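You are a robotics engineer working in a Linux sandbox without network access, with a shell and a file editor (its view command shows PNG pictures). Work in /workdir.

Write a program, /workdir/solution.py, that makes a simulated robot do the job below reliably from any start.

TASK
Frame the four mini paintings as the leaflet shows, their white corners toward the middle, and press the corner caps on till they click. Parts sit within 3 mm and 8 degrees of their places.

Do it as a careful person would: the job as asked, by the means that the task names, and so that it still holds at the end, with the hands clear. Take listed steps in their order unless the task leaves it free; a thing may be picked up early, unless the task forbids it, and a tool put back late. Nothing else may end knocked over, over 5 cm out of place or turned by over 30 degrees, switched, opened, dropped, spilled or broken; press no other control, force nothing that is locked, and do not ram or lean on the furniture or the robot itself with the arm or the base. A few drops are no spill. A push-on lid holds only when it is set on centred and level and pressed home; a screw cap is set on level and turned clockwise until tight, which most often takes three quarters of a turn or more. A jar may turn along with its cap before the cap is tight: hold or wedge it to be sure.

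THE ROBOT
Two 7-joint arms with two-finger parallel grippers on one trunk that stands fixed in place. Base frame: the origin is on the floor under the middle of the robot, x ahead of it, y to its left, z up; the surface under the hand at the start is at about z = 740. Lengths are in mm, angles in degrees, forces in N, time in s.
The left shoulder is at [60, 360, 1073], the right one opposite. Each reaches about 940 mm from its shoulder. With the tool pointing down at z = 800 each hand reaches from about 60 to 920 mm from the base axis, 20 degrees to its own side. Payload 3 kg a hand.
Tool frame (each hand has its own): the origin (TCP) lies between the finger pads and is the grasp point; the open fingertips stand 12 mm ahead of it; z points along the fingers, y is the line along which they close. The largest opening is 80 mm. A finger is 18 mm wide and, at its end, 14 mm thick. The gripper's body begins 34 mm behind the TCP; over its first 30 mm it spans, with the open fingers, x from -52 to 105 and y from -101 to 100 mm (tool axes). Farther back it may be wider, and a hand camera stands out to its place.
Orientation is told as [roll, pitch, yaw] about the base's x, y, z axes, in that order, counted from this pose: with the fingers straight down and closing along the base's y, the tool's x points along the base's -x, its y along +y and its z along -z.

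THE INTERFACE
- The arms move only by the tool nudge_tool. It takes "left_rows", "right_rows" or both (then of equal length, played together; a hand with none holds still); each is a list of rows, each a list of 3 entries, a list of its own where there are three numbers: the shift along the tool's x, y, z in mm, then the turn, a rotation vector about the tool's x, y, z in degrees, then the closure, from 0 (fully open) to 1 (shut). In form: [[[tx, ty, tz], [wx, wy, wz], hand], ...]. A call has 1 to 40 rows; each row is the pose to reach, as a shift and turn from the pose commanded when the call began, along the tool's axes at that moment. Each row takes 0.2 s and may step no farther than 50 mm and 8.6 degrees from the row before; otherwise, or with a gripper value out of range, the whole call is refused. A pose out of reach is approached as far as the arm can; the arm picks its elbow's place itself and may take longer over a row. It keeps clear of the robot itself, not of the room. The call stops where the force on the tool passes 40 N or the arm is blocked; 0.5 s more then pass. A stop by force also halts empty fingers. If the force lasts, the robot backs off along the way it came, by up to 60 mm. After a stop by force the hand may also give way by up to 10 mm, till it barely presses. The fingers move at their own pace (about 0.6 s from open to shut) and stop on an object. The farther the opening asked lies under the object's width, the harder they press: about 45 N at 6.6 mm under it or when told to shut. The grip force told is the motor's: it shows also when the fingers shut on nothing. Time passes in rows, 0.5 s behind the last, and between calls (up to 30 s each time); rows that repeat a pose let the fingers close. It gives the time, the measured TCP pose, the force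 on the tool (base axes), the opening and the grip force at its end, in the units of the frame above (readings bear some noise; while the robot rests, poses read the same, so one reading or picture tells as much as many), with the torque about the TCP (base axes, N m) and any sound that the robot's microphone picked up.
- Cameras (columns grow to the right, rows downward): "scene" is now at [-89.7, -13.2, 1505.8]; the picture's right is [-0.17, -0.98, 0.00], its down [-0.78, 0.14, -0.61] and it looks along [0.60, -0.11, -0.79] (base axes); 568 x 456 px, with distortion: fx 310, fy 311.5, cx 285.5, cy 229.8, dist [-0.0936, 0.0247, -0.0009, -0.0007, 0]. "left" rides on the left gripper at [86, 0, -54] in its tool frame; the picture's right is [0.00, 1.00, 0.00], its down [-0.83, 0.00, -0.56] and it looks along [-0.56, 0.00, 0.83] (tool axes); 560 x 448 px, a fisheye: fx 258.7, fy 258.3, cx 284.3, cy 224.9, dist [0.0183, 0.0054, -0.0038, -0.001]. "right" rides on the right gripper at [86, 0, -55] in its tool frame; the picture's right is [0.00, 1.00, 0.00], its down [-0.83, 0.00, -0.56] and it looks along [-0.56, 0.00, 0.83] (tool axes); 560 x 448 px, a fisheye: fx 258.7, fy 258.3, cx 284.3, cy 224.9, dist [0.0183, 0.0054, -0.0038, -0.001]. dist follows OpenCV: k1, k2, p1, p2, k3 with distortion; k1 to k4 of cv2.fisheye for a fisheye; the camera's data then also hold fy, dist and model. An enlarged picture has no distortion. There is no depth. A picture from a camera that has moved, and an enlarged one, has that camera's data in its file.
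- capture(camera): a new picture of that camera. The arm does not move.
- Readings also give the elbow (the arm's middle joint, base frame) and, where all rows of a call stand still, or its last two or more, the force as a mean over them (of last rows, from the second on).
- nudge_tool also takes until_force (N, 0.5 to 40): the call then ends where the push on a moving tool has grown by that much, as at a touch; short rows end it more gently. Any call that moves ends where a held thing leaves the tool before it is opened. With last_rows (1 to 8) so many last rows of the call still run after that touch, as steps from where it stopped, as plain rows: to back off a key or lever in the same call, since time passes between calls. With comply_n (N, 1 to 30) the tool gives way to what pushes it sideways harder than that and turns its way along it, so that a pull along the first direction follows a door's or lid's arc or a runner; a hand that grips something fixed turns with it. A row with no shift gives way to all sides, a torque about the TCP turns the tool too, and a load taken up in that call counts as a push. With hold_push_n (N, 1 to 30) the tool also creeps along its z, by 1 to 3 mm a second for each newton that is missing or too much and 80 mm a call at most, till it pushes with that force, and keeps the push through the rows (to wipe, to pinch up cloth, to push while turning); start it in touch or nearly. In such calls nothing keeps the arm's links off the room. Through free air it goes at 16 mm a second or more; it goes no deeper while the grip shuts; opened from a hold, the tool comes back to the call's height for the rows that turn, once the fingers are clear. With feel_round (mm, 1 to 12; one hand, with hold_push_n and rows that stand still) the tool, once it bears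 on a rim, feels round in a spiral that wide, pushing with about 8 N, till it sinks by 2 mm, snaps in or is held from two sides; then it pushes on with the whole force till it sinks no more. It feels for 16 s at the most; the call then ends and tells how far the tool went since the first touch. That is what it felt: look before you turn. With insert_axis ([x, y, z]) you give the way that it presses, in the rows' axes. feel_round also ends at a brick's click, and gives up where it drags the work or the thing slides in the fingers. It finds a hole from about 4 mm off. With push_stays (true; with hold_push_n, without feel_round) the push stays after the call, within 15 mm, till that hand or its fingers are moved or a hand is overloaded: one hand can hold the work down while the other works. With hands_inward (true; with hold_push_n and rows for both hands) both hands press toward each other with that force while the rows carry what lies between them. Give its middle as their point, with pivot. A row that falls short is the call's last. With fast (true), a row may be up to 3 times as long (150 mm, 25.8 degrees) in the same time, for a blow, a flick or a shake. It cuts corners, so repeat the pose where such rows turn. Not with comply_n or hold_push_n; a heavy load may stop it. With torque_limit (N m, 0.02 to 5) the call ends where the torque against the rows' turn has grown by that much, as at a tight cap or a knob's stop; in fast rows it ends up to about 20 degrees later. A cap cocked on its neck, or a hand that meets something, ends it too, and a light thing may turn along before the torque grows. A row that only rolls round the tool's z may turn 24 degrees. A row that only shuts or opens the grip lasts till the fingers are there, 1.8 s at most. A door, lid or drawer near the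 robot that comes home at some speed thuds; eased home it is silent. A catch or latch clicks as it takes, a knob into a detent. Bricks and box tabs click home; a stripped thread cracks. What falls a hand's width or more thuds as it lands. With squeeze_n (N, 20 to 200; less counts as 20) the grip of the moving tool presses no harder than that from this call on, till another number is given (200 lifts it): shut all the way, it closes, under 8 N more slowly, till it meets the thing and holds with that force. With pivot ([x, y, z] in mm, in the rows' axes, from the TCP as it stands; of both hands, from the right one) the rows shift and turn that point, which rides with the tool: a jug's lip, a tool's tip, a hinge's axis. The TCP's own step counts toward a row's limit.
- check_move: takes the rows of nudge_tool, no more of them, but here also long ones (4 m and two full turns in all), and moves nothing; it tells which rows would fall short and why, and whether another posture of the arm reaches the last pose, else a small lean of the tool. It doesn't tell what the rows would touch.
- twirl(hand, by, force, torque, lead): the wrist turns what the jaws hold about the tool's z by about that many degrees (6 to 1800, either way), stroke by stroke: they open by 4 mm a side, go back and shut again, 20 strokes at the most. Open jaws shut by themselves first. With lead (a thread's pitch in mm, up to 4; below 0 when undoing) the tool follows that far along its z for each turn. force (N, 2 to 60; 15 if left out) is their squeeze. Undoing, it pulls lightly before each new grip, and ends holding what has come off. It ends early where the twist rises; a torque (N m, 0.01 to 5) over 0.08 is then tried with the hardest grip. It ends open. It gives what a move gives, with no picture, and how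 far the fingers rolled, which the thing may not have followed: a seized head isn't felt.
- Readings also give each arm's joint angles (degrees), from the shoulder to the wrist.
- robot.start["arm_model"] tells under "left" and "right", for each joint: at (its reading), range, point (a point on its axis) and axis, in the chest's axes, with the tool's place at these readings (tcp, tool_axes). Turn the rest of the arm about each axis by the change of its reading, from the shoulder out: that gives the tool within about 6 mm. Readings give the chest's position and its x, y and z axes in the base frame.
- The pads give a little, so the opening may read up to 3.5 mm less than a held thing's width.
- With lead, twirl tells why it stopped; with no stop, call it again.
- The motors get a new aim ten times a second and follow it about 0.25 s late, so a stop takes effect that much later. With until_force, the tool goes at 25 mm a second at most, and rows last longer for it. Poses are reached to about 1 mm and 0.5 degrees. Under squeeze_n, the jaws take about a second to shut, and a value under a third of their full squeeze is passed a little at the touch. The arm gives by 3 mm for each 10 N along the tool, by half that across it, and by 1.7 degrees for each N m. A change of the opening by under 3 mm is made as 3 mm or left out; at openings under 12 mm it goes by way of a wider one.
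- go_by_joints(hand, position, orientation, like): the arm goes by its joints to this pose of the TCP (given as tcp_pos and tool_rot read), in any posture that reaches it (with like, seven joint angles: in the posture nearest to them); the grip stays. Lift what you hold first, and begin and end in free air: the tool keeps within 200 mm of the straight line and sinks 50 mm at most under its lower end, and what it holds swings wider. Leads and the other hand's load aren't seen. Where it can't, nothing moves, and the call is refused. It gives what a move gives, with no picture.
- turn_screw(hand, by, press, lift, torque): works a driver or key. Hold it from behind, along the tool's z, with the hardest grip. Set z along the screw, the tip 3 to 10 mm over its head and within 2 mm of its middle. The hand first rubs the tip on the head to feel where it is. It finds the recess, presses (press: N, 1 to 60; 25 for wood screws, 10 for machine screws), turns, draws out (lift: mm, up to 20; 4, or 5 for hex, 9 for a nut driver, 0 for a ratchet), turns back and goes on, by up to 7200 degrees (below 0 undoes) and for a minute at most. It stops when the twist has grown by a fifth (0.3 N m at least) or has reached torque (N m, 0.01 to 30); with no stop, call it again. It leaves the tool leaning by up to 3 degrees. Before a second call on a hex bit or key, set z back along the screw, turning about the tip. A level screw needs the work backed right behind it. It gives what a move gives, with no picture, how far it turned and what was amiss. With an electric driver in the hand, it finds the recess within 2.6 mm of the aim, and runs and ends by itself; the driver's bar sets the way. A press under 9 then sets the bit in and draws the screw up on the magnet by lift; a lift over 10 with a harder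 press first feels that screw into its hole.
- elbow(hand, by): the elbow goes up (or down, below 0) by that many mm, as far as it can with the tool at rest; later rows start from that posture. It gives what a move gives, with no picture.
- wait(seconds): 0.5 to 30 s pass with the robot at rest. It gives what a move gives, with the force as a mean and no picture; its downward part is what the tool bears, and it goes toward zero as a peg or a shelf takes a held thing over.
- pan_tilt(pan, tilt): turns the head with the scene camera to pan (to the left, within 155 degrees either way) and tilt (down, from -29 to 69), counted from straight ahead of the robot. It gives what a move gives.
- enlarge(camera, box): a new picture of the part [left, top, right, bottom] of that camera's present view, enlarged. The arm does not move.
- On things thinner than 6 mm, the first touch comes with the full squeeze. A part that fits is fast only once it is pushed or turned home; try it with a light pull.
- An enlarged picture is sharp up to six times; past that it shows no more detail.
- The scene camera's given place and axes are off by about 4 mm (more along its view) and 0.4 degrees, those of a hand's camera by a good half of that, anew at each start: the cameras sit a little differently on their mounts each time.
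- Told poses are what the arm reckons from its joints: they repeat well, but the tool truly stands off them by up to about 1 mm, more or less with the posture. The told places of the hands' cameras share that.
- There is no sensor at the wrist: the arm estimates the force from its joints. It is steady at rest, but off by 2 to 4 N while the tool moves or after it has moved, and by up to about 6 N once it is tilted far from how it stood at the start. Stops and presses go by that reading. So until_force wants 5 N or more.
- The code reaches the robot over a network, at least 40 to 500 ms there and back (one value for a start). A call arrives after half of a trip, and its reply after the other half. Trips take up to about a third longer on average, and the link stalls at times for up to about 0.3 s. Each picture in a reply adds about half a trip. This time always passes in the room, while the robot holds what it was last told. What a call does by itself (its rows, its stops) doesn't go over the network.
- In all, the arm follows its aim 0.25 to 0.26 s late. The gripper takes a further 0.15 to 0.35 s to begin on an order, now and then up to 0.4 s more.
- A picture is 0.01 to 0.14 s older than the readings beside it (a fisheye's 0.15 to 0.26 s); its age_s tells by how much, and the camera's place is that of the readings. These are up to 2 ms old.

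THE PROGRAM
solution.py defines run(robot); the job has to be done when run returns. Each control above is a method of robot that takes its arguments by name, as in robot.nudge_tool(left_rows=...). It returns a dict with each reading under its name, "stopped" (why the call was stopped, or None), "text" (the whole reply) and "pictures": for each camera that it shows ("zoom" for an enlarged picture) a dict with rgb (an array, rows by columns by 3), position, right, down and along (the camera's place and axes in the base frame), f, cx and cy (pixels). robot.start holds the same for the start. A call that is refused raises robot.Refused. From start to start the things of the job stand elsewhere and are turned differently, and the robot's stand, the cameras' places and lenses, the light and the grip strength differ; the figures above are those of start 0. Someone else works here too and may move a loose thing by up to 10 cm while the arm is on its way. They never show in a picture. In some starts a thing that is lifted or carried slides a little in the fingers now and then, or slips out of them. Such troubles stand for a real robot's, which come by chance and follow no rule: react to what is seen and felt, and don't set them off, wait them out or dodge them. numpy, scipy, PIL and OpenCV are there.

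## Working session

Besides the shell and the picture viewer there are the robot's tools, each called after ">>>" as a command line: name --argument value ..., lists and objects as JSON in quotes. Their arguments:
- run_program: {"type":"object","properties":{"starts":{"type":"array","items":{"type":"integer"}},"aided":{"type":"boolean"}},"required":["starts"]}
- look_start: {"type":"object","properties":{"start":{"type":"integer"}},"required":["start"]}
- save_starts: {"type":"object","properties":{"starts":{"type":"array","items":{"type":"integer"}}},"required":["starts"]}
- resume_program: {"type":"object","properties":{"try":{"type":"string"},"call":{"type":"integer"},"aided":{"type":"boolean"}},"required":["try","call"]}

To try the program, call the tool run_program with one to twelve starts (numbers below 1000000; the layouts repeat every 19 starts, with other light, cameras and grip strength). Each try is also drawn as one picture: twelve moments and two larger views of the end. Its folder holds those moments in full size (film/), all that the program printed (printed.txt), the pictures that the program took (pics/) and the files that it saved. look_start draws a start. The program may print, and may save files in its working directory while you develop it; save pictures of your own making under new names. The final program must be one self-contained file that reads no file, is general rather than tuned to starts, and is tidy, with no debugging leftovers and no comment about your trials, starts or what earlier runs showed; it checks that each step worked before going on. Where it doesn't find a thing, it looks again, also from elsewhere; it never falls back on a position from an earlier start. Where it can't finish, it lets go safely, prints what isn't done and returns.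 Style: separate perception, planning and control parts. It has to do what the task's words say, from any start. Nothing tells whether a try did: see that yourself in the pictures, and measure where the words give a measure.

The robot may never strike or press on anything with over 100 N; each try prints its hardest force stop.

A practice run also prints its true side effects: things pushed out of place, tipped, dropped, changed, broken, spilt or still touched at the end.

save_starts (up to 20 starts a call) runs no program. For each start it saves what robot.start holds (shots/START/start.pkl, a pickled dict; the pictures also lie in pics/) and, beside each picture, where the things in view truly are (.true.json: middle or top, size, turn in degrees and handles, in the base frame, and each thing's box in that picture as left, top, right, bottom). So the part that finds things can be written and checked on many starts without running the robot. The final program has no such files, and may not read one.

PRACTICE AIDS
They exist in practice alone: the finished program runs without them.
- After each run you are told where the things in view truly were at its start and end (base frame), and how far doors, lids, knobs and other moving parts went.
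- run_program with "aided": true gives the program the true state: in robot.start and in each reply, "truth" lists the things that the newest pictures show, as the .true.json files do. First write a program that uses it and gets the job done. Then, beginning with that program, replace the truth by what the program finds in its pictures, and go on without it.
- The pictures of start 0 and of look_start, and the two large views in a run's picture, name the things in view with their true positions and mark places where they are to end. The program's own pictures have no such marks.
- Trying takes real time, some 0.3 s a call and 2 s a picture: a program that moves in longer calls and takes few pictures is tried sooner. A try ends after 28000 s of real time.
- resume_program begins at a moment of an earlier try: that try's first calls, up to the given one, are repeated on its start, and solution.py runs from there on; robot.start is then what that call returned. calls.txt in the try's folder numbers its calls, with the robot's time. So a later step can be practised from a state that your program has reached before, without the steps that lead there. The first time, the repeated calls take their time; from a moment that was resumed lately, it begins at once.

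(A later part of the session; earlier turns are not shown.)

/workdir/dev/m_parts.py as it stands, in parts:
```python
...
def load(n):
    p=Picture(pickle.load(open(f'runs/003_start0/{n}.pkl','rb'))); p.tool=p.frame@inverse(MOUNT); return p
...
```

```bash
cd /workdir; cut -c1-260 runs/006_start17/log.txt | head -105
```

```text
   l 1.9 n 4 aim [ 386.  255. 1004.] err [0.2 0.3 0.3] 0.1 F [0.6, -0.3, 0.1] gap 80.0 0.0   
cal 0.944942947961083 [ 85.7   -0.76 -54.53]
   r 4.3 n 6 aim [ 386. -125. 1004.] err [-0.1 -0.5 -0.4] 0.1 F [-0.6, 0.6, 2.4] gap 80.0 0.0   
cal 0.8674844347806624 [ 88.8   -1.25 -55.24]
board [450.69  70.66 758.21] [ 0.48 -0.26  0.03] (np.float64(0.6044624385456491), np.float64(1315.0))
16
   l 7.8 n 6 aim [389.5 398.7 990.7] err [-0.7 -0.6 -0.2] 0.4 F [0.5, -1.8, 0.0] gap 80.0 0.2   
   r 9.6 n 6 aim [ 389.8 -261.3  985.2] err [-0.1  0.4 -0.1] 0.3 F [-1.2, 0.2, 0.9] gap 80.0 0.1   
   l 11.7 n 7 aim [550.2 470.2 822. ] err [0.1 1.5 0.3] 0.3 F [-1.3, -1.1, 2.3] gap 0.0 20.5   
Bl [451.08  71.17 758.48]
   l 15.8 n 7 aim [330.3 423.1 820.6] err [-0.1  0.3 -0.6] 0.3 F [-0.2, -1.4, 1.2] gap 0.0 20.6   
   l 16.9 n 2 aim [330.5 423.5 776.6] err [0.  0.5 0.8] 0.4 F [-1.3, -1.4, 0.7] gap 0.0 20.7   
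   l 18.6 n 7 aim [330.5 423.5 766.6] err [0.3 0.5 3.9] 0.3 F [-0.1, -2.1, 0.9] gap 0.0 20.7 {'until_force': 6} stopped in row 6 (left hand): the force on the tool changed by as much as was asked; the commanded pose now lies on the row's line, as far along as 
TOUCH mat [-119.68  353.49    9.87]
   l 20.1 n 4 aim [330.5 455.5 768.9] err [-0.4 -0.   0.1] 0.3 F [-1.6, -1.5, 0.7] gap 0.0 20.8   
   l 21.2 n 2 aim [330.5 455.5 768.9] err [-0.3 -0.2  0. ] 0.3 F [-1.4, -1.5, 0.6] gap 0.0 20.7   
   l 22.3 n 2 aim [330.5 455.5 768.9] err [ 0.6 -0.3 -0.2] 0.3 F [-1.5, -2.0, 1.2] gap 0.0 20.6   
   l 23.3 n 2 aim [330.5 455.5 768.9] err [-0.4 -0.3 -0.1] 0.4 F [-0.8, -1.8, 1.0] gap 0.0 20.4   
   l 24.4 n 2 aim [330.5 455.5 768.9] err [-0.3 -0.2 -0.1] 0.3 F [-1.2, -1.8, 0.8] gap 0.0 20.6   
   l 26.6 n 11 aim [330.5 435.5 768.7] err [0.8 7.9 0.3] 0.3 F [0.3, -0.2, 2.0] gap 0.0 20.8 {'until_force': 6} stopped in row 8 (left hand): the force on the tool changed by as much as was asked; the commanded pose now lies on the row's line, as far along as 
TOUCH wall 4 [-119.18  372.88    8.21]
   l 27.7 n 2 aim [330.5 455.5 768.9] err [-0.5 -0.1  0.4] 0.3 F [-0.6, -0.3, 1.9] gap 0.0 20.8   
   l 29.1 n 4 aim [330.5 455.6 762.9] err [ 0.3  0.1 -0.8] 0.6 F [0.0, -1.5, 0.8] gap 0.0 20.9   
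   l 30.2 n 2 aim [330.5 455.6 762.9] err [-0.6 -0.1  0.2] 0.4 F [0.5, -1.8, 0.1] gap 0.0 20.9   
   l 31.2 n 2 aim [330.5 455.6 762.9] err [ 0.2 -0.1  0.4] 0.2 F [0.0, -1.8, 0.5] gap 0.0 20.4   
   l 32.3 n 2 aim [330.5 455.6 762.9] err [ 0.2 -0.1  0.4] 0.2 F [-0.1, -1.8, 0.5] gap 0.0 21.1   
   l 33.3 n 2 aim [330.5 455.6 762.9] err [ 0.2  0.  -0.5] 0.5 F [-0.4, -1.2, 0.9] gap 0.0 20.8   
   l 35.9 n 12 aim [330.5 435.6 762.7] err [-0.7  7.8 -0.4] 0.2 F [-0.8, -0.9, 1.2] gap 0.0 20.9 {'until_force': 6} stopped in row 10 (left hand): the force on the tool changed by as much as was asked; the commanded pose now lies on the row's line, as far alon
TOUCH wall 10 [-120.71  372.82    1.51]
   l 37.0 n 2 aim [330.5 455.6 762.9] err [0.4 0.1 0.7] 0.5 F [-0.3, -0.8, 1.3] gap 0.0 21.1   
   l 38.4 n 4 aim [330.5 455.6 756.9] err [ 0.2 -0.  -0.7] 0.5 F [0.1, -1.3, 1.0] gap 0.0 21.0   
   l 39.5 n 2 aim [330.5 455.6 756.9] err [ 0.2 -0.1 -0.7] 0.3 F [-0.1, -1.3, 1.8] gap 0.0 20.5   
   l 40.5 n 2 aim [330.5 455.6 756.9] err [-0.4 -0.4  0.8] 0.3 F [0.0, -0.7, 1.5] gap 0.0 20.7   
   l 41.6 n 2 aim [330.5 455.6 756.9] err [-0.4  0.8 -0.1] 0.3 F [-0.6, -1.9, 2.3] gap 0.0 20.8   
   l 42.6 n 2 aim [330.5 455.6 756.9] err [ 0.5 -0.3 -0.1] 0.5 F [-0.8, -1.6, 1.9] gap 0.0 21.0   
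   l 44.9 n 11 aim [330.5 435.6 756.7] err [0.5 7.8 0.3] 0.3 F [0.6, 0.1, 1.7] gap 0.0 21.0 {'until_force': 6} stopped in row 8 (left hand): the force on the tool changed by as much as was asked; the commanded pose now lies on the row's line, as far along as t
TOUCH wall 16 [-119.53  372.78   -3.79]
   l 45.9 n 2 aim [330.5 455.6 756.9] err [-0.7 -0.1  0.2] 0.5 F [-0.1, -1.5, 0.9] gap 0.0 21.3   
   l 48.2 n 8 aim [389.5 398.7 990.7] err [ 0.3 -0.5 -0.4] 0.4 F [-1.0, 0.0, 0.9] gap 80.0 0.0   
PART 1 spacer right [307.  33. 768.] w 32.0 [[58.0, 23.0, 0.0, 143.0, 0.0, 15.0, -127.0], [48.0, 40.0, 0.0, 107.0, 0.0, 33.0, -42.0]]
CHECK {'stopped': None, 'text': 'right hand would fall short: row 4, 5 (row 4: the arm would meet the other arm; short by 26.0 mm and 77.0 degrees; another posture of the arm reaches the last pose)', 'right hand would fall short': 'row 4, 5 (row 4: the arm wou
   r 53.4 n 22 aim [317.3  -3.7 985.1] err [-0.5  0.6  0.5] 0.5 F [-1.2, -1.4, -0.8] gap 80.0 0.1   
   r 55.6 n 8 aim [307.  33. 846.] err [ 0.2  0.1 -0.1] 0.5 F [-0.9, 0.7, 0.4] gap 80.0 0.0   
seen [-1.82  0.74 -0.03] (np.float64(0.8381613657862175), np.float64(117.0))
   r 57.1 n 3 aim [305.2  33.7 791. ] err [ 0.3  0.2 -0.2] 0.2 F [-3.2, 0.0, 1.4] gap 43.9 0.0   
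   r 58.4 n 3 aim [305.2  33.7 776. ] err [-0.2  0.2  0.2] 0.1 F [-3.1, -0.3, 1.7] gap 43.9 0.1   
   r 60.4 n 2 aim [305.   33.9 776.2] err [0.  0.  0.1] 0.1 F [-2.8, -0.5, 1.7] gap 31.3 26.8 {'squeeze_n': 30}  
CHECK {'stopped': None, 'text': 'every row is in reach', 'every row is in reach': '', 'truth': [{'name': 'spacer block', 'centre': [378.0, 289.0, 768.0], 'size': [52.0, 32.0, 20.0], 'yaw': -96.0, 'tilt': 0, 'foot_top_z': [758.0, 778.0]}, {'name': 'teal mini pa
   r 64.4 n 16 aim [484.5 114.6 811.1] err [ 0.4  0.3 -0.2] 0.3 F [-2.5, -0.4, 1.4] gap 31.3 27.1   
held [ 0.35 -0.11 -0.03] [-0.21 -0.41 -0.05] (np.float64(0.8564961405096816), np.float64(196.0)) board [-1.55  0.98 -0.48] [-0.18  0.6  -0.11] (np.float64(0.8463917245738478), np.float64(299.0))
   r 65.9 n 2 aim [483.2 116.  799.1] err [-1.  -0.1 -0.1] 0.1 F [-2.5, -0.5, 1.4] gap 31.3 26.9   
   r 67.0 n 2 aim [483.2 116.  799.1] err [0.5 0.1 0.1] 0.1 F [-1.9, -0.7, 1.1] gap 31.3 26.6   
   r 68.0 n 2 aim [483.2 116.  799.1] err [0.5 0.1 0.2] 0.1 F [-2.0, -0.6, 1.2] gap 31.3 27.4   
   r 69.1 n 2 aim [483.2 116.  799.1] err [-0.7  0.5  0.1] 0.5 F [-0.9, -1.0, 1.3] gap 31.3 26.4   
   r 70.1 n 2 aim [483.2 116.  799.1] err [ 0.4 -0.3 -0.3] 0.1 F [-0.5, -1.1, 0.2] gap 31.3 26.2   
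   r 72.1 n 8 aim [483.2 116.  780.1] err [ 0.2 -0.   5.3] 0.1 F [0.5, -0.8, 1.6] gap 31.3 26.3 {'until_force': 7} stopped in row 7 (right hand): the force on the tool changed by as much as was asked; the commanded pose now lies on the row's line, as far along
SEAT spacer off 0 [0.01 0.16 1.35]
   r 73.6 n 2 aim [483.4 116.  785.4] err [-0.1  0.   0. ] 0.1 F [0.4, -0.8, 1.5] gap 35.4 0.1   
   r 75.0 n 4 aim [483.3 116.  810.4] err [0.1 0.  0. ] 0.1 F [-0.4, -0.7, -0.6] gap 35.4 0.1   
   r 76.6 n 2 aim [483.4 116.  855.4] err [-0.6 -0.5 -0.2] 0.2 F [-2.2, -0.1, 0.9] gap 80.0 0.0   
AFTER [-0.29 -0.19  0.94] (np.float64(0.9439375862093009), np.float64(117.0))
PART 2 spacer right [ 309. -122.  768.] w 32.0 [[44.0, 13.0, 0.0, 164.0, 0.0, 3.0, -109.0], [42.0, 32.0, 0.0, 121.0, 0.0, 26.0, -48.0]]
   r 79.9 n 12 aim [ 309. -122.  846.] err [ 0.7 -0.5  0.1] 0.1 F [-0.5, -0.6, 1.7] gap 80.0 0.0   
seen [-1.04  1.17 -0.5 ] (np.float64(0.8265277958628016), np.float64(117.0))
   r 81.4 n 3 aim [ 307.9 -120.8  790.5] err [ 0.2  0.3 -0.1] 0.3 F [-1.2, 0.6, 2.0] gap 43.9 0.2   
   r 82.6 n 3 aim [ 307.9 -120.8  775.5] err [-0.9  0.6  0.4] 0.4 F [-0.5, -0.5, 1.1] gap 43.9 0.1   
   r 83.7 n 2 aim [ 307.9 -120.8  775.5] err [ 1.1 -0.4  0.3] 0.4 F [-1.5, 1.2, 0.3] gap 43.9 0.1   
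   r 84.8 n 2 aim [ 307.9 -120.8  775.5] err [-0.6  0.3 -1.2] 0.2 F [-0.7, 0.7, -0.7] gap 43.9 0.1   
   r 85.8 n 2 aim [ 307.9 -120.8  775.5] err [0.5 0.3 0.8] 0.2 F [-1.0, 0.1, -1.9] gap 43.9 0.1   
   r 86.8 n 2 aim [ 307.9 -120.8  775.5] err [-0.4 -1.  -0.4] 0.3 F [-0.1, 1.2, -1.6] gap 43.9 0.0   
   r 88.8 n 2 aim [ 307.5 -121.8  775.1] err [-0.1  0.1 -0.1] 0.5 F [0.1, 1.2, -1.3] gap 31.3 26.7 {'squeeze_n': 30}  
   r 92.1 n 13 aim [484.6  26.5 809.5] err [-0.9  0.6  0.3] 0.5 F [-0.4, 2.1, -0.1] gap 31.3 26.5   
held [-0.15 -0.11 -0.48] [-0.27 -0.16  0.48] (np.float64(0.8364713061234628), np.float64(196.0)) board [-1.21  1.02  0.19] [-0.07  0.56 -0.14] (np.float64(0.7870948454006568), np.float64(365.0))
   r 93.6 n 2 aim [483.3  27.4 797.9] err [0.5 0.5 0.3] 0.3 F [-2.1, 2.5, 1.3] gap 31.3 26.9   
   r 94.7 n 2 aim [483.3  27.4 797.9] err [0.5 0.1 0.3] 0.4 F [-1.6, 2.0, 0.8] gap 31.3 26.5   
   r 95.7 n 2 aim [483.3  27.4 797.9] err [-0.   0.   0.2] 0.1 F [-1.8, 1.9, 0.7] gap 31.3 26.8   
   r 97.8 n 8 aim [483.3  27.4 778.9] err [-0.2 -0.2  5.2] 0.2 F [-1.6, 0.6, 2.4] gap 31.3 27.2 {'until_force': 7} stopped in row 7 (right hand): the force on the tool changed by as much as was asked; the commanded pose now lies on the row's line, as far along
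SEAT spacer off 0 [ 0.18 -0.24  1.18]
   r 99.0 n 2 aim [483.1  27.2 784.1] err [ 0.   0.  -0.1] 0.0 F [-1.5, 0.3, 2.2] gap 35.4 0.0   
   r 100.5 n 4 aim [483.1  27.2 809. ] err [ 0.2  0.3 -0.5] 0.1 F [0.4, 0.0, 0.0] gap 35.4 0.1   
   r 102.0 n 2 aim [483.3  27.5 853.5] err [ 0.  -0.6  0.4] 0.4 F [-1.8, -0.4, -0.8] gap 80.0 0.0   
AFTER [ 0.05 -0.39  0.9 ] (np.float64(0.9402559967008434), np.float64(117.0))
   r 106.6 n 15 aim [ 389.8 -261.3  985.2] err [ 7.5 29.1 -3.3] 8.9 F [0.1, 0.6, 0.6] gap 80.0 0.1  stopped in row 15 (right hand): the arm was blocked (forearm on something outside); the commanded pose is now the measured one ['the right forearm leant on some
no grasp spacer
   l 107.9 n 3 aim [389.5 398.7 990.7] err [ 0.7 -0.6 -0.4] 0.1 F [-0.1, -1.3, 0.4] gap 80.0 0.0   ['stops so far: 1']
no grasp spacer
PART 5 teal painting right [ 429. -121.  766.] w 70.0 [[33.0, 21.0, 0.0, 147.0, 0.0, 12.0, -18.0], [48.0, 39.0, 0.0, 107.0, 0.0, 34.0, -132.0]]
CHECK {'stopped': None, 'text': 'every row is in reach', 'every row is in reach': '', 'truth': [{'name': 'spacer block', 'centre': [378.0, 289.0, 768.0], 'size': [52.0, 32.0, 20.0], 'yaw': -96.0, 'tilt': 0, 'foot_top_z': [758.0, 778.0]}, {'name': 'teal mini pa
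   r 111.2 n 12 aim [ 429. -121.  844.] err [-0.5 -0.3  0.1] 0.2 F [0.5, 0.0, 0.0] gap 80.0 0.0   ['stops so far: 1']
seen [ 0.15  1.19 -0.49] (np.float64(0.7805840878103043), np.float64(136.0))
   r 112.7 n 3 aim [ 429.1 -119.8  788.5] err [ 0.4  0.1 -0.4] 0.5 F [-0.5, -0.3, 2.1] gap 80.0 0.1   ['stops so far: 1']
   r 114.0 n 3 aim [ 429.1 -119.8  773.5] err [-0.   0.4  0.4] 0.2 F [0.8, -0.2, 1.9] gap 80.0 0.0   ['stops so far: 1']
   r 115.0 n 2 aim [ 429.1 -119.8  773.5] err [ 0.5 -0.6  0.3] 0.4 F [-0.3, -1.3, 2.0] gap 80.0 0.1   ['stops so far: 1']
   r 116.1 n 2 aim [ 429.1 -119.8  773.5] err [ 0.1  0.6 -0.3] 0.3 F [-0.8, -1.5, 1.6] gap 80.0 0.2   ['stops so far: 1']
   r 117.1 n 2 aim [ 429.1 -119.8  773.5] err [-0.5  0.4 -0.2] 0.5 F [-1.2, -1.0, 1.6] gap 80.0 0.1   ['stops so far: 1']
   r 118.2 n 2 aim [ 429.1 -119.8  773.5] err [ 0.4 -0.3 -0.3] 0.3 F [-2.8, -1.3, 1.7] gap 80.0 0.0   ['stops so far: 1']
   r 120.1 n 2 aim [ 429.5 -120.1  773.2] err [-0.1  0.1 -0.1] 0.0 F [-2.8, -1.5, 1.8] gap 69.5 26.7 {'squeeze_n': 30}  ['stops so far: 1']
CHECK {'stopped': None, 'text': 'every row is in reach', 'every row is in reach': '', 'truth': [{'name': 'spacer block', 'centre': [378.0, 289.0, 768.0], 'size': [52.0, 32.0, 20.0], 'yaw': -96.0, 'tilt': 0, 'foot_top_z': [758.0, 778.0]}, {'name': 'teal mini pa
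   r 125.3 n 22 aim [484.5 114.4 816.3] err [ 0.4 -0.7 -0.3] 0.4 F [-0.9, 1.5, 1.1] gap 69.5 26.5   ['stops so far: 1']
held [-0.44 -0.19 -0.7 ] [ 0.04 -0.76  0.16] (np.float64(0.61651844389886), np.float64(238.0)) board [-1.82  0.06  0.22] [-0.63  0.51 -0.23] (np.float64(0.7954361116136754), np.float64(411.0))
   r 126.9 n 2 aim [483.5 114.5 804. ] err [-0.6  0.1  0.4] 0.4 F [-0.4, 0.2, -0.8] gap 69.5 27.0   ['stops so far: 1']
   r 127.9 n 2 aim [483.5 114.5 804. ] err [ 0.6  0.5 -0.5] 0.3 F [-1.7, 0.8, -0.7] gap 69.5 26.7   ['stops so far: 1']
   r 129.0 n 2 aim [483.5 114.5 804. ] err [-0.2 -0.5  0.7] 0.4 F [-0.7, 1.1, -0.9] gap 69.5 26.9   ['stops so far: 1']
   r 130.0 n 2 aim [483.5 114.5 804. ] err [-0.4  0.6 -0.6] 0.4 F [-0.5, 0.3, 0.3] gap 69.5 27.1   ['stops so far: 1']
   r 131.1 n 2 aim [483.5 114.5 804. ] err [ 0.4 -0.5  0.5] 0.4 F [0.2, 0.4, -0.2] gap 69.5 27.0   ['stops so far: 1']
```

View /workdir/runs/006_start17/film.png

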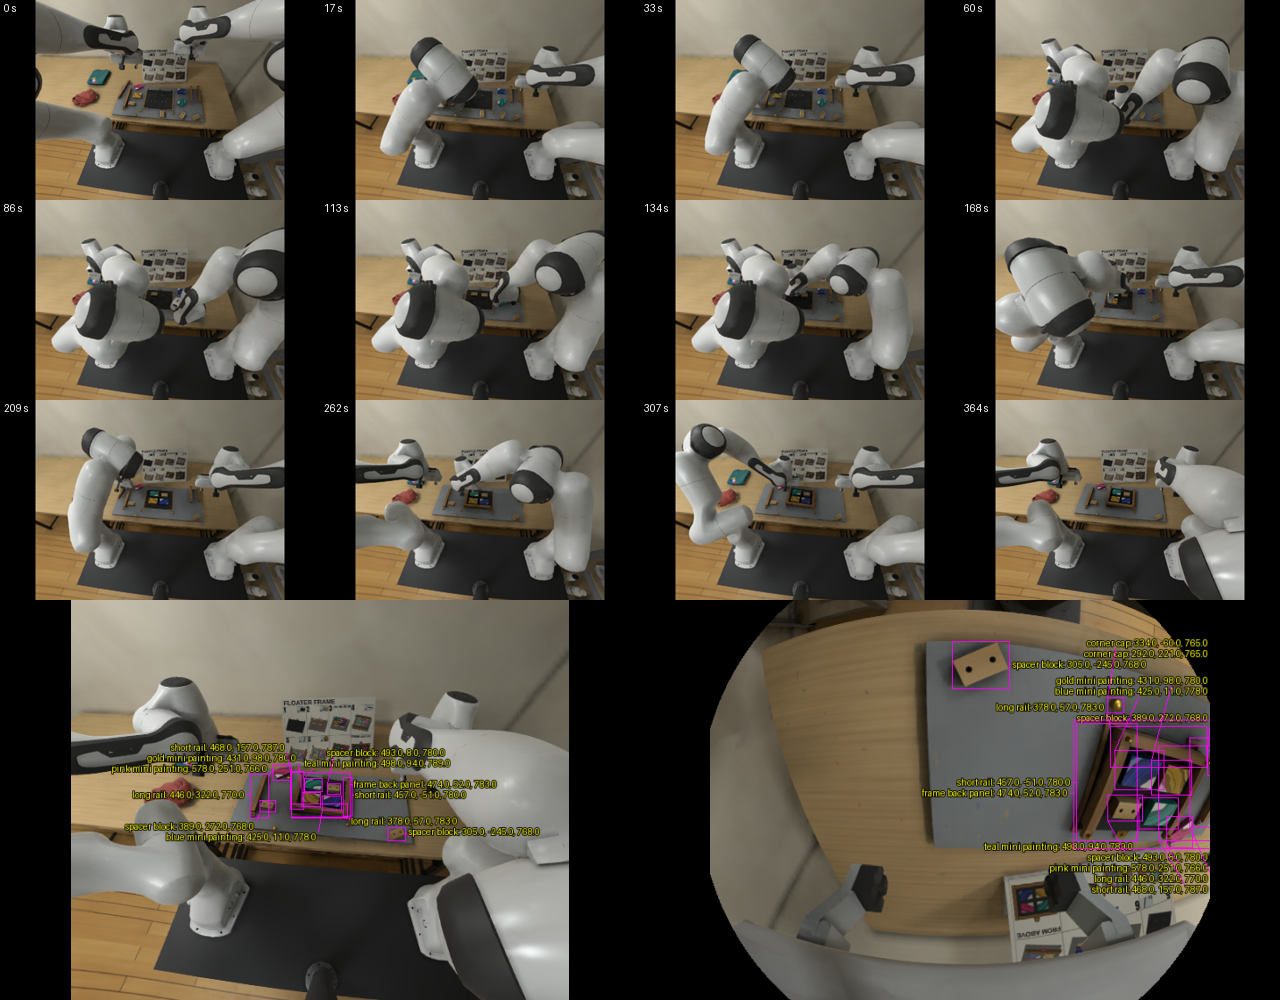

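```bash
cd /workdir && for s in 17 4 36 23; do echo == $s; grep -E "^(SEAT|PRESS|no grasp|TOUCH)|blocked|passed|click|leant|thud|feel_round" runs/006_start$s/log.txt | sed -e "s/stopped in row [0-9]* ([a-z]* hand): the force on the tool changed by as much as was asked; the commanded pose now lies on the row's line, as far along as the[a-z ]*/TOUCHED/" -e "s/'stops so far: [0-9]*',*//" | cut -c1-330; done
```

```text
== 17
TOUCH mat [-119.68  353.49    9.87]
TOUCH wall 4 [-119.18  372.88    8.21]
TOUCH wall 10 [-120.71  372.82    1.51]
TOUCH wall 16 [-119.53  372.78   -3.79]
SEAT spacer off 0 [0.01 0.16 1.35]
SEAT spacer off 0 [ 0.18 -0.24  1.18]
   r 106.6 n 15 aim [ 389.8 -261.3  985.2] err [ 7.5 29.1 -3.3] 8.9 F [0.1, 0.6, 0.6] gap 80.0 0.1  stopped in row 15 (right hand): the arm was blocked (forearm on something outside); the commanded pose is now the measured one ['the right forearm leant on something, up to 71 N',  'stopped in row 15 (right hand): the arm was bloc
no grasp spacer
no grasp spacer
SEAT teal painting off 0 [-0.55 -0.39 -0.75]
no grasp pink painting
SEAT gold painting off 0 [-0.53 -0.13 -4.13]
SEAT blue painting off 0 [ 0.06 -0.27 -4.37]
no grasp long rail
SEAT long rail off 0 [ 0.21 -0.3   1.  ]
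SEAT short rail off 0 [-0.2   0.71 11.42]
   r 257.6 n 3 aim [449.5 173.6 802.4] err [  0.1   0.6 -10.5] 0.3 F [-1.8, 0.5, 2.7] gap 17.2 26.5 {'hold_push_n': 10, 'feel_round': 3} stopped in row 3 (right hand): it sank and bears again, or is held from two sides; the commanded pose is now the measured one ['the right tool went since the first touch: [-0.3, 0.5, -9.4]',  '
SEAT2 short rail [-0.18  1.2   0.91]
SEAT short rail off 0 [0.73 0.04 0.96]
   l 297.8 n 16 aim [534.5 174.3 829.8] err [-209.3   27.2  -42.3] 85.1 F [-2.4, -0.2, 1.8] gap 13.9 27.5  stopped in row 1 (left hand): the arm was blocked (arm near the robot's body); the commanded pose is now the measured one [ "stopped in row 1 (left hand): the arm was blocked (arm near the robot's body); the commanded pose 
   l 302.4 n 2 aim [533.8 173.7 817.5] err [1.8 0.9 0.5] 0.6 F [0.9, -2.4, -0.3] gap 13.9 26.9  stopped in row 2 (left hand): the force on the tool passed its limit at 42 N (the readings are from after the stop); the commanded pose is now the measured one ['stops so far: 3, the hardest at 42 N', 'stopped in row 2 (left hand): th
SEAT cap off 0 [ 0.07 -1.02  4.82]
PRESS 12 [ 0.58 -0.81  4.82]
PRESS 20 [ 0.18 -0.87  4.72]
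PRESS 30 [ 0.03 -1.63  4.53]
   r 330.9 n 2 aim [327.8 -52.  774.6] err [1.  0.2 9.2] 1.1 F [2.1, 0.0, 4.5] gap 27.4 0.3  stopped in row 2 (right hand): the force on the tool passed its limit at 43 N (the readings are from after the stop); the commanded pose is now the measured one ['stops so far: 4, the hardest at 43 N', 'stopped in row 2 (right hand): the
   r 332.8 n 2 aim [327.8 -52.  774.6] err [1.4 0.2 9.4] 1.1 F [-0.1, 1.1, 0.5] gap 27.4 0.1  stopped in row 2 (right hand): the force on the tool passed its limit at 47 N (the readings are from after the stop); the commanded pose is now the measured one ['stops so far: 5, the hardest at 47 N', 'stopped in row 2 (right hand): th
   r 334.9 n 2 aim [329.3 -51.7 783.5] err [-1.2 -2.9  0.4] 0.7 F [-0.5, 0.2, -1.0] gap 1.3 2.2 {'squeeze_n': 30} stopped in row 1 (right hand): the force on the tool passed its limit at 51 N (the readings are from after the stop); the commanded pose is now the measured one ['stops so far: 6, the hardest at 51 N', 'stopped in ro
SEAT cap off 0 [ 0.03 -0.35 -3.17]
PRESS 12 [  0.63  -0.02 -13.08]
PRESS 20 [  0.78   0.13 -12.98]
PRESS 30 [  1.5   -0.25 -13.48]
no grasp cap
== 4
TOUCH mat [-59.92 353.05  13.4 ]
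TOUCH wall 4 [-59.34 372.73   7.92]
TOUCH wall 10 [-60.32 372.8    2.11]
TOUCH wall 16 [-60.09 372.68  -4.08]
SEAT spacer off 0.7 [-0.16  0.43  1.58]
no grasp spacer
SEAT spacer off 0.7 [ 0.46 -1.05  1.85]
no grasp spacer
SEAT teal painting off 0.7 [ 0.27  1.03 -1.16]
   l 154.8 n 2 aim [550.9 160.5 772.9] err [ 9.  -0.4  9.9] 2.0 F [0.8, 0.6, 1.0] gap 79.9 0.1  stopped in row 2 (left hand): the force on the tool passed its limit at 42 N (the readings are from after the stop); the commanded pose is now the measured one ['stops so far: 1, the hardest at 42 N', 'stopped in row 2 (left hand): th
SEAT pink painting off 0.7 [-0.48  0.44  0.63]
   l 197.6 n 2 aim [460.3 139.4 773.6] err [ 1.5 -1.6  3.2] 1.5 F [1.6, -1.3, 1.2] gap 79.6 0.0  stopped in row 2 (left hand): the force on the tool passed its limit at 42 N (the readings are from after the stop); the commanded pose is now the measured one ['stops so far: 2, the hardest at 42 N', 'stopped in row 2 (left hand): t
SEAT gold painting off 0.7 [-0.72  0.01 -0.24]
SEAT blue painting off 0.7 [-0.11 -0.89 -3.67]
no grasp long rail
   l 262.2 n 2 aim [494.  281.9 781.5] err [ 2.4  0.2 13.3] 2.8 F [2.1, 0.9, 3.8] gap 32.0 0.1  stopped in row 2 (left hand): the force on the tool passed its limit at 59 N (the readings are from after the stop); the commanded pose is now the measured one ['stops so far: 3, the hardest at 59 N', 'stopped in row 2 (left hand): th
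SEAT long rail off 0.7 [0.28 0.46 2.89]
   l 293.9 n 3 aim [365.6 -29.3 789.5] err [ 1.4 -1.2 -0.5] 0.8 F [0.3, 0.7, 1.0] gap 17.6 26.2 {'hold_push_n': 10, 'feel_round': 3} stopped in row 3 (left hand): it sank and bears again, or is held from two sides; the commanded pose is now the measured one ['the left tool went since the first touch: [1.5, -1.0, -0.7]', 'stops s
SEAT2 long rail [1.38 1.9  2.39]
SEAT3 long rail [1.28 1.7  2.39]
SEAT short rail off 0.7 [ 1.25 -0.06  7.17]
   r 335.4 n 3 aim [451.1  73.7 796.1] err [-0.4 -1.4  0.1] 0.5 F [2.8, 0.7, 2.4] gap 17.6 26.1 {'hold_push_n': 10, 'feel_round': 3} stopped in row 3 (right hand): it sank and bears again, or is held from two sides; the commanded pose is now the measured one ['the right tool went since the first touch: [-0.5, -1.4, 0.0]', 'stops
SEAT2 short rail [ 0.9  -1.4   7.27]
SEAT3 short rail [ 1.   -1.4   7.17]
SEAT short rail off 0.7 [-0.09  0.33 20.16]
   r 366.8 n 3 aim [ 449.8 -133.8  809.1] err [  0.2   0.1 -18.9] 1.4 F [0.1, -1.2, 1.2] gap 17.6 26.2 {'hold_push_n': 10, 'feel_round': 3} stopped in row 3 (right hand): it sank and bears again, or is held from two sides; the commanded pose is now the measured one ['the right tool went since the first touch: [-0.7, -0.2, -13.1]
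SEAT2 short rail [0.46 0.39 1.27]
SEAT cap off 0.7 [-0.06  0.03  2.63]
PRESS 12 [ 0.27 -0.28  1.33]
PRESS 20 [ 0.32 -0.02  0.13]
PRESS 30 [ 0.46 -0.11  0.03]
SEAT cap off 0.7 [-0.43  0.19  3.23]
PRESS 12 [-0.12  0.1   2.23]
PRESS 20 [-0.12 -0.2   0.83]
PRESS 30 [ 0.08 -0.2   0.73]
SEAT cap off 0.7 [ 0.61 -0.23 11.39]
   l 494.8 n 3 aim [366.9  73.8 816.4] err [-0.1 -4.1  0.1] 0.2 F [0.9, 0.9, 11.1] gap 14.0 26.4 {'hold_push_n': 10, 'feel_round': 3}  ['the left tool went since the first touch: [-0.1, -3.9, 0.0]', 'stops so far: 3, the hardest at 59 N']
SEAT2 cap [ 0.52 -4.34 11.49]
SEAT3 cap [ 0.41 -4.55 11.59]
PRESS 12 [ 0.21 -4.65 11.59]
PRESS 20 [ 0.11 -4.65 11.59]
PRESS 30 [-0.31 -5.49 11.39]
== 36
SEAT spacer off 1.3 [-1.83  0.5  12.32]
   r 36.4 n 3 aim [484.6 114.8 794.6] err [ -0.3  -1.3 -10.9] 0.2 F [0.2, 1.4, 0.8] gap 31.5 25.8 {'hold_push_n': 10, 'feel_round': 3} stopped in row 3 (right hand): it sank and bears again, or is held from two sides; the commanded pose is now the measured one ['the right tool went since the first touch: [-0.5, -1.1, -10.8]', 's
SEAT2 spacer [-0.59  0.21  1.41]
SEAT spacer off 1.3 [-1.26 -0.67  0.98]
   r 71.2 n 15 aim [ 388.3 -259.8  990.4] err [ 1.5  4.1 -1.5] 1.7 F [0.0, 0.0, -0.9] gap 79.8 0.0  stopped in row 15 (right hand): the arm was blocked; the commanded pose is now the measured one ['the right forearm leant on something, up to 30 N',  'stopped in row 15 (right hand): the arm was blocked; the commanded pose is now 
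no grasp spacer
no grasp spacer
SEAT teal painting off 1.3 [0.76 1.26 7.8 ]
   r 100.9 n 3 aim [482.1 112.6 799.2] err [-2.2  3.9  0. ] 0.7 F [-0.5, -0.3, -0.1] gap 0.0 0.1 {'hold_push_n': 10, 'feel_round': 3} stopped in row 3 (right hand): the force on the tool passed its limit at 40 N (the readings are from after the stop); the commanded pose is now the measured one ['the right tool went since the fir
SEAT2 teal painting [-3.16 -0.95  7.8 ]
SEAT3 teal painting [-3.26 -1.05  7.7 ]
no grasp pink painting
SEAT gold painting off 1.3 [-1.14 -0.53 -3.13]
SEAT blue painting off 1.3 [-0.58 -1.38 -3.93]
   r 173.1 n 11 aim [ 388.3 -259.8  990.4] err [ 16.8 100.7  -8.8] 0.8 F [-1.6, -0.8, -0.9] gap 79.5 0.0  stopped in row 10 (right hand): the arm was blocked (upper arm on something outside); the commanded pose is now the measured one ['the right upper arm leant on something, up to 47 N', 'hardest press of base, trunk or arm so 
no grasp long rail
SEAT long rail off 1.3 [ 0.55  1.06 30.86]
   l 199.5 n 3 aim [367.6  69.5 821.5] err [ -1.   0. -27.] 1.2 F [-0.1, 1.7, 1.0] gap 17.7 26.5 {'hold_push_n': 10, 'feel_round': 3} stopped in row 3 (left hand): it sank and bears again, or is held from two sides; the commanded pose is now the measured one ['the left tool went since the first touch: [-1.2, 0.1, -26.8]', 'harde
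SEAT2 long rail [0.53 0.14 3.87]
SEAT3 long rail [0.53 0.18 3.87]
SEAT short rail off 1.3 [1.42 0.64 1.14]
SEAT short rail off 1.3 [ 0.51  1.23 23.27]
   r 259.1 n 3 aim [449.7 -33.2 812.3] err [  1.   -0.9 -16.5] 2.8 F [-0.8, 0.6, 1.5] gap 17.4 26.1 {'hold_push_n': 10, 'feel_round': 3} stopped in row 3 (right hand): it sank and bears again, or is held from two sides; the commanded pose is now the measured one ['the right tool went since the first touch: [1.2, -0.9, -16.2]', '
SEAT2 short rail [0.92 0.47 6.77]
SEAT3 short rail [0.9  0.47 6.78]
   r 267.8 n 10 aim [ 388.3 -259.8  990.4] err [ 29.2  92.5 -10.2] 1.2 F [-1.7, -1.6, -1.8] gap 79.8 0.0  stopped in row 9 (right hand): the arm was blocked (upper arm on something outside); the commanded pose is now the measured one ['the right upper arm leant on something, up to 78 N', 'hardest press of base, trunk or arm so f
SEAT cap off 1.3 [-1.47 -0.3   9.46]
   l 291.9 n 3 aim [532.7 173.7 815. ] err [ 1.3  0.6 -7.9] 0.6 F [0.2, 0.8, 0.9] gap 14.1 26.4 {'hold_push_n': 10, 'feel_round': 3} stopped in row 3 (left hand): it sank and bears again, or is held from two sides; the commanded pose is now the measured one ['the left tool went since the first touch: [1.1, 0.6, -7.5]', 'heard: s
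SEAT2 cap [-0.19  0.32  1.56]
PRESS 12 [-0.29  0.32  1.56]
PRESS 20 [-0.19  0.33  1.06]
PRESS 30 [-0.09  0.23  0.96]
SEAT cap off 1.3 [-0.77 -0.61  9.18]
   r 331.4 n 3 aim [533.2 -35.1 815. ] err [ 1.4  1.1 -7.8] 0.1 F [0.2, -0.8, 0.3] gap 14.4 26.3 {'hold_push_n': 10, 'feel_round': 3} stopped in row 3 (right hand): it sank and bears again, or is held from two sides; the commanded pose is now the measured one ['the right tool went since the first touch: [1.6, 1.2, -7.6]', 'heard
SEAT2 cap [0.65 0.54 1.39]
PRESS 12 [0.75 0.54 1.39]
PRESS 20 [0.85 0.75 0.69]
PRESS 30 [1.05 0.95 0.59]
   r 343.6 n 10 aim [ 388.3 -259.8  990.4] err [50.5 71.5 -7.6] 13.4 F [-1.6, -0.9, -0.6] gap 79.8 0.0  stopped in row 9 (right hand): the arm was blocked (upper arm on something outside); the commanded pose is now the measured one ['the right upper arm leant on something, up to 67 N', 'hardest press of base, trunk or arm so far
no grasp cap
== 23
SEAT spacer off 2.0 [-1.93  0.71 13.29]
   l 45.3 n 3 aim [484.6  15.1 795.5] err [ -1.2  -2.1 -12.2] 0.7 F [0.2, 0.4, 0.6] gap 31.4 30.8 {'hold_push_n': 10, 'feel_round': 3} stopped in row 3 (left hand): it sank and bears again, or is held from two sides; the commanded pose is now the measured one ['the left tool went since the first touch: [-1.5, -1.8, -12.0]', 'sto
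SEAT2 spacer [ 0.33 -0.43  1.1 ]
no grasp spacer
SEAT spacer off 2.0 [ 0.87 -1.04  1.67]
no grasp spacer
SEAT teal painting off 2.0 [0.22 1.43 8.9 ]
   r 125.2 n 3 aim [484.8  15.2 799.4] err [ -0.6  -1.6 -10.1] 1.2 F [-0.3, 1.9, 0.8] gap 49.6 29.9 {'hold_push_n': 10, 'feel_round': 3} stopped in row 3 (right hand): it sank and bears again, or is held from two sides; the commanded pose is now the measured one ['the right tool went since the first touch: [-0.6, -1.2, 0.0]', 's
SEAT2 teal painting [ 1.67  0.85 -1.21]
SEAT pink painting off 2.0 [-0.97  0.59 -3.76]
   l 183.5 n 2 aim [460.4 138.9 773.5] err [ 1.1 -1.1  3.3] 1.4 F [1.8, -0.5, 0.5] gap 80.0 0.0  stopped in row 2 (left hand): the force on the tool passed its limit at 45 N (the readings are from after the stop); the commanded pose is now the measured one ['stops so far: 1, the hardest at 45 N', 'stopped in row 2 (left hand): t
SEAT gold painting off 2.0 [-2.16  0.28 11.35]
   l 209.0 n 3 aim [415.5  15.3 806.2] err [  0.9  -2.5 -11.7] 0.4 F [0.0, -1.5, 3.1] gap 69.4 30.2 {'hold_push_n': 10, 'feel_round': 3} stopped in row 3 (left hand): it sank and bears again, or is held from two sides; the commanded pose is now the measured one ['the left tool went since the first touch: [1.2, -2.3, -11.5]', 'st
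SEAT2 gold painting [ 0.27  1.18 -0.35]
SEAT blue painting off 2.0 [ 0.28 -2.37 -4.  ]
no grasp long rail
SEAT long rail off 2.0 [1.53 0.84 5.67]
   l 297.0 n 3 aim [367.3 -32.5 795.7] err [ 0.   0.9 -0.4] 1.4 F [-1.6, -0.1, 1.0] gap 17.3 28.6 {'hold_push_n': 10, 'feel_round': 3} stopped in row 3 (left hand): it sank and bears again, or is held from two sides; the commanded pose is now the measured one ['the left tool went since the first touch: [-0.1, 1.0, -0.4]', 'stops
SEAT2 long rail [0.74 1.12 5.28]
SEAT3 long rail [0.74 1.12 5.28]
SEAT short rail off 2.0 [1.35 0.1  2.85]
   r 342.6 n 3 aim [452.2  74.  791.3] err [-1.8 -1.3 -1.3] 0.4 F [-1.0, 1.1, 2.9] gap 17.6 27.6 {'hold_push_n': 10, 'feel_round': 3} stopped in row 3 (right hand): it sank and bears again, or is held from two sides; the commanded pose is now the measured one ['the right tool went since the first touch: [-1.9, -1.4, -0.3]', 'sto
SEAT2 short rail [-0.41 -1.14  1.55]
no grasp short rail
SEAT cap off 2.0 [-1.87  0.88  8.59]
   l 383.9 n 3 aim [532.6  74.3 815.1] err [ 2.7 -0.9 -8.1] 0.2 F [0.0, 0.3, 1.8] gap 13.8 27.4 {'hold_push_n': 10, 'feel_round': 3} stopped in row 3 (left hand): it sank and bears again, or is held from two sides; the commanded pose is now the measured one ['the left tool went since the first touch: [2.6, -1.0, -7.7]', 'heard: 
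SEAT2 cap [ 0.89 -0.02  0.5 ]
PRESS 12 [ 0.91 -0.03  0.5 ]
PRESS 20 [ 0.99 -0.12  0.4 ]
PRESS 30 [ 1.09 -0.22  0.3 ]
SEAT cap off 2.0 [-1.62 -1.22  9.67]
   r 425.1 n 3 aim [ 531.8 -134.6  814.9] err [ 2.2  0.5 -8. ] 0.1 F [-1.7, 0.4, 1.5] gap 14.4 25.6 {'hold_push_n': 10, 'feel_round': 3} stopped in row 3 (right hand): it sank and bears again, or is held from two sides; the commanded pose is now the measured one ['the right tool went since the first touch: [2.2, 0.5, -7.7]', 'he
SEAT2 cap [ 0.6  -0.72  1.67]
PRESS 12 [ 0.6  -0.72  1.57]
PRESS 20 [ 0.59 -0.73  1.27]
PRESS 30 [ 0.76 -0.63  1.17]
SEAT cap off 2.0 [ 0.44 -1.72  8.79]
   l 475.2 n 3 aim [367.3  71.8 814.7] err [-1.   1.  -7.8] 0.4 F [1.9, -1.1, 1.0] gap 13.8 26.1 {'hold_push_n': 10, 'feel_round': 3} stopped in row 3 (left hand): it sank and bears again, or is held from two sides; the commanded pose is now the measured one ['the left tool went since the first touch: [-0.9, 1.2, -7.0]', 'heard:
SEAT2 cap [-0.59 -0.78  0.99]
PRESS 12 [-0.58 -0.67  0.99]
PRESS 20 [-0.58 -0.47  0.99]
PRESS 30 [-0.58 -0.27  0.89]
```

```bash
cd /workdir && grep -ho "heard[^]]*" runs/006_*/log.txt | cut -c1-60 | sort | uniq -c; grep -n "PRESS" -B1 runs/006_start4/log.txt | cut -c1-170 | head -12; grep -h "leant" runs/006_start36/log.txt | cut -c150-600 | head -2; ls runs/006_start36/film runs/006_start17/film; head -5 runs/006_start36/calls.txt | cut -c1-200; python3 - <<'E'
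import pickle
s=pickle.load(open('/workdir/shots/17/start.pkl','rb')); print(s['arm_model']['right']); print(s['text'][:900])
E
```

```text
      2 heard: snap', 'hardest press of base, trunk or arm so far: 4
      3 heard: snap', 'stops so far: 1, the hardest at 45 N', 'stopp
      2 heard: snap', 'stops so far: 3, the hardest at 59 N', "stopp
277-   l 406.4 n 7 aim [534.5  73.7 797.1] err [ 0.3 -0.3 10.7] 0.1 F [-0.6, -0.3, 2.5] gap 14.0 26.9 {'until_force': 12} stopped in row 4 (left hand): the force on the t
278:PRESS 12 [ 0.27 -0.28  1.33]
279-   l 408.5 n 7 aim [534.8  73.4 795.8] err [ 0.   0.3 10.8] 0.3 F [-0.4, -0.2, 2.5] gap 13.7 26.1 {'until_force': 20} stopped in row 7 (left hand): the force on the t
280:PRESS 20 [ 0.32 -0.02  0.13]
281-   l 410.7 n 7 aim [534.8  73.7 794.6] err [ 0.1 -0.1 11.9] 0.2 F [-0.5, 0.3, 3.1] gap 13.7 26.5 {'until_force': 30} stopped in row 7 (left hand): the force on the to
282:PRESS 30 [ 0.46 -0.11  0.03]
--
303-   r 441.4 n 7 aim [ 534.2 -134.2  796.8] err [ 0.3 -0.1 11. ] 0.1 F [-0.3, -1.9, 2.7] gap 14.4 28.4 {'until_force': 12} stopped in row 4 (right hand): the force on t
304:PRESS 12 [-0.12  0.1   2.23]
305-   r 443.6 n 7 aim [ 534.5 -134.3  795.8] err [ 0.  -0.3 10.6] 0.0 F [-0.6, -1.8, 2.8] gap 14.0 28.1 {'until_force': 20} stopped in row 7 (right hand): the force on t
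306:PRESS 20 [-0.12 -0.2   0.83]
307-   r 445.9 n 7 aim [ 534.5 -134.6  794.4] err [ 0.2  0.  11.9] 0.0 F [-1.6, -1.6, 3.3] gap 14.0 28.5 {'until_force': 30} stopped in row 7 (right hand): the force on t
ed; the commanded pose is now the measured one ['the right forearm leant on something, up to 30 N', 'stops so far: 1', 'stopped in row 15 (right hand): the arm was blocked; the commanded pose is now the measured one']
 blocked (upper arm on something outside); the commanded pose is now the measured one ['the right upper arm leant on something, up to 47 N', 'hardest press of base, trunk or arm so far: 41 N', 'stops so far: 3, the hardest at 40 N', 'stopped in row 10 (right hand): the arm was blocked (upper arm on something outside); the commanded pose is now the measured one']
runs/006_start17/film:
00_0s.png
01_17s.png
02_33s.png
03_60s.png
04_86s.png
05_113s.png
06_134s.png
07_168s.png
08_209s.png
09_262s.png
10_307s.png
11_364s.png

runs/006_start36/film:
00_0s.png
01_19s.png
02_44s.png
03_60s.png
04_87s.png
05_107s.png
06_133s.png
07_162s.png
08_205s.png
09_243s.png
10_310s.png
11_345s.png
1 1.9 s nudge_tool
2 2.0 s enlarge
3 2.1 s enlarge
4 3.8 s nudge_tool
5 3.9 s enlarge
{'at': [21.16, 2.44, 4.37, 113.2, -0.21, 64.32, 25.58], 'range': [[-164.0, 164.0], [-99.0, 99.0], [-164.0, 164.0], [6.0, 174.0], [-164.0, 164.0], [-33.0, 179.0], [-209.0, 119.0]], 'point': [[60.0, -360.0, 0.0], [60.0, -360.0, 0.0], [72.5, -355.2, 315.7], [146.9, -319.6, 312.2], [491.4, -154.8, 220.5], [491.4, -154.8, 220.5], [570.9, -116.8, 113.6]], 'axis': [[0.0, 0.0, 1.0], [-0.3609, 0.9326, 0.0], [0.0397, 0.0153, 0.9991], [-0.4308, 0.9024, 0.0032], [0.8131, 0.3897, -0.4325], [-0.4322, 0.9018, -0.0001], [0.0008, 0.0003, -1.0]], 'slides': [False, False, False, False, False, False, False], 'tcp': [571.0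, -116.7, 13.6], 'tool_axes': [[-1.0, -0.0006, -0.0008], [-0.0006, 1.0, 0.0003], [0.0008, 0.0003, -1.0]]}
clock: 0.0
left_tcp_pos: [471.4, 264.4, 1065.8]
left_tool_rot: [0.0, 0.0, 0.0]
left_contact_force: [0.0, 0.0, 0.0]
left_ft_torque: [0.0, 0.0, 0.0]
left_finger_gap: 80.0
left_finger_force: 0.1
left_joint angles: [5.0, -21.5, 7.6, 141.9, 3.2, 59.5, 10.5]
left_elbow: [19.0, 353.0, 1397.1]
right_tcp_pos: [570.9, -116.6, 1086.5]
right_tool_rot: [0.0, 0.0, 0.1]
right_contact_force: [0.0, 0.0, 0.0]
right_ft_torque: [0.0, 0.0, 0.0]
right_finger_gap: 80.0
right_finger_force: 0.1
right_joint angles: [21.2, 2.4, 4.4, 113.2, -0.2, 64.3, 25.6]
right_elbow: [147.0, -320.1, 1385.0]
chest position: [0.0, 0.1, 1073.1]
chest axes: [[1.0, 0.0004, 0.0], [-0.0004, 1.0, 0.0], [0.0, 0.0, 1.0]]
head pan, tilt: [4.9, 54.7]
```

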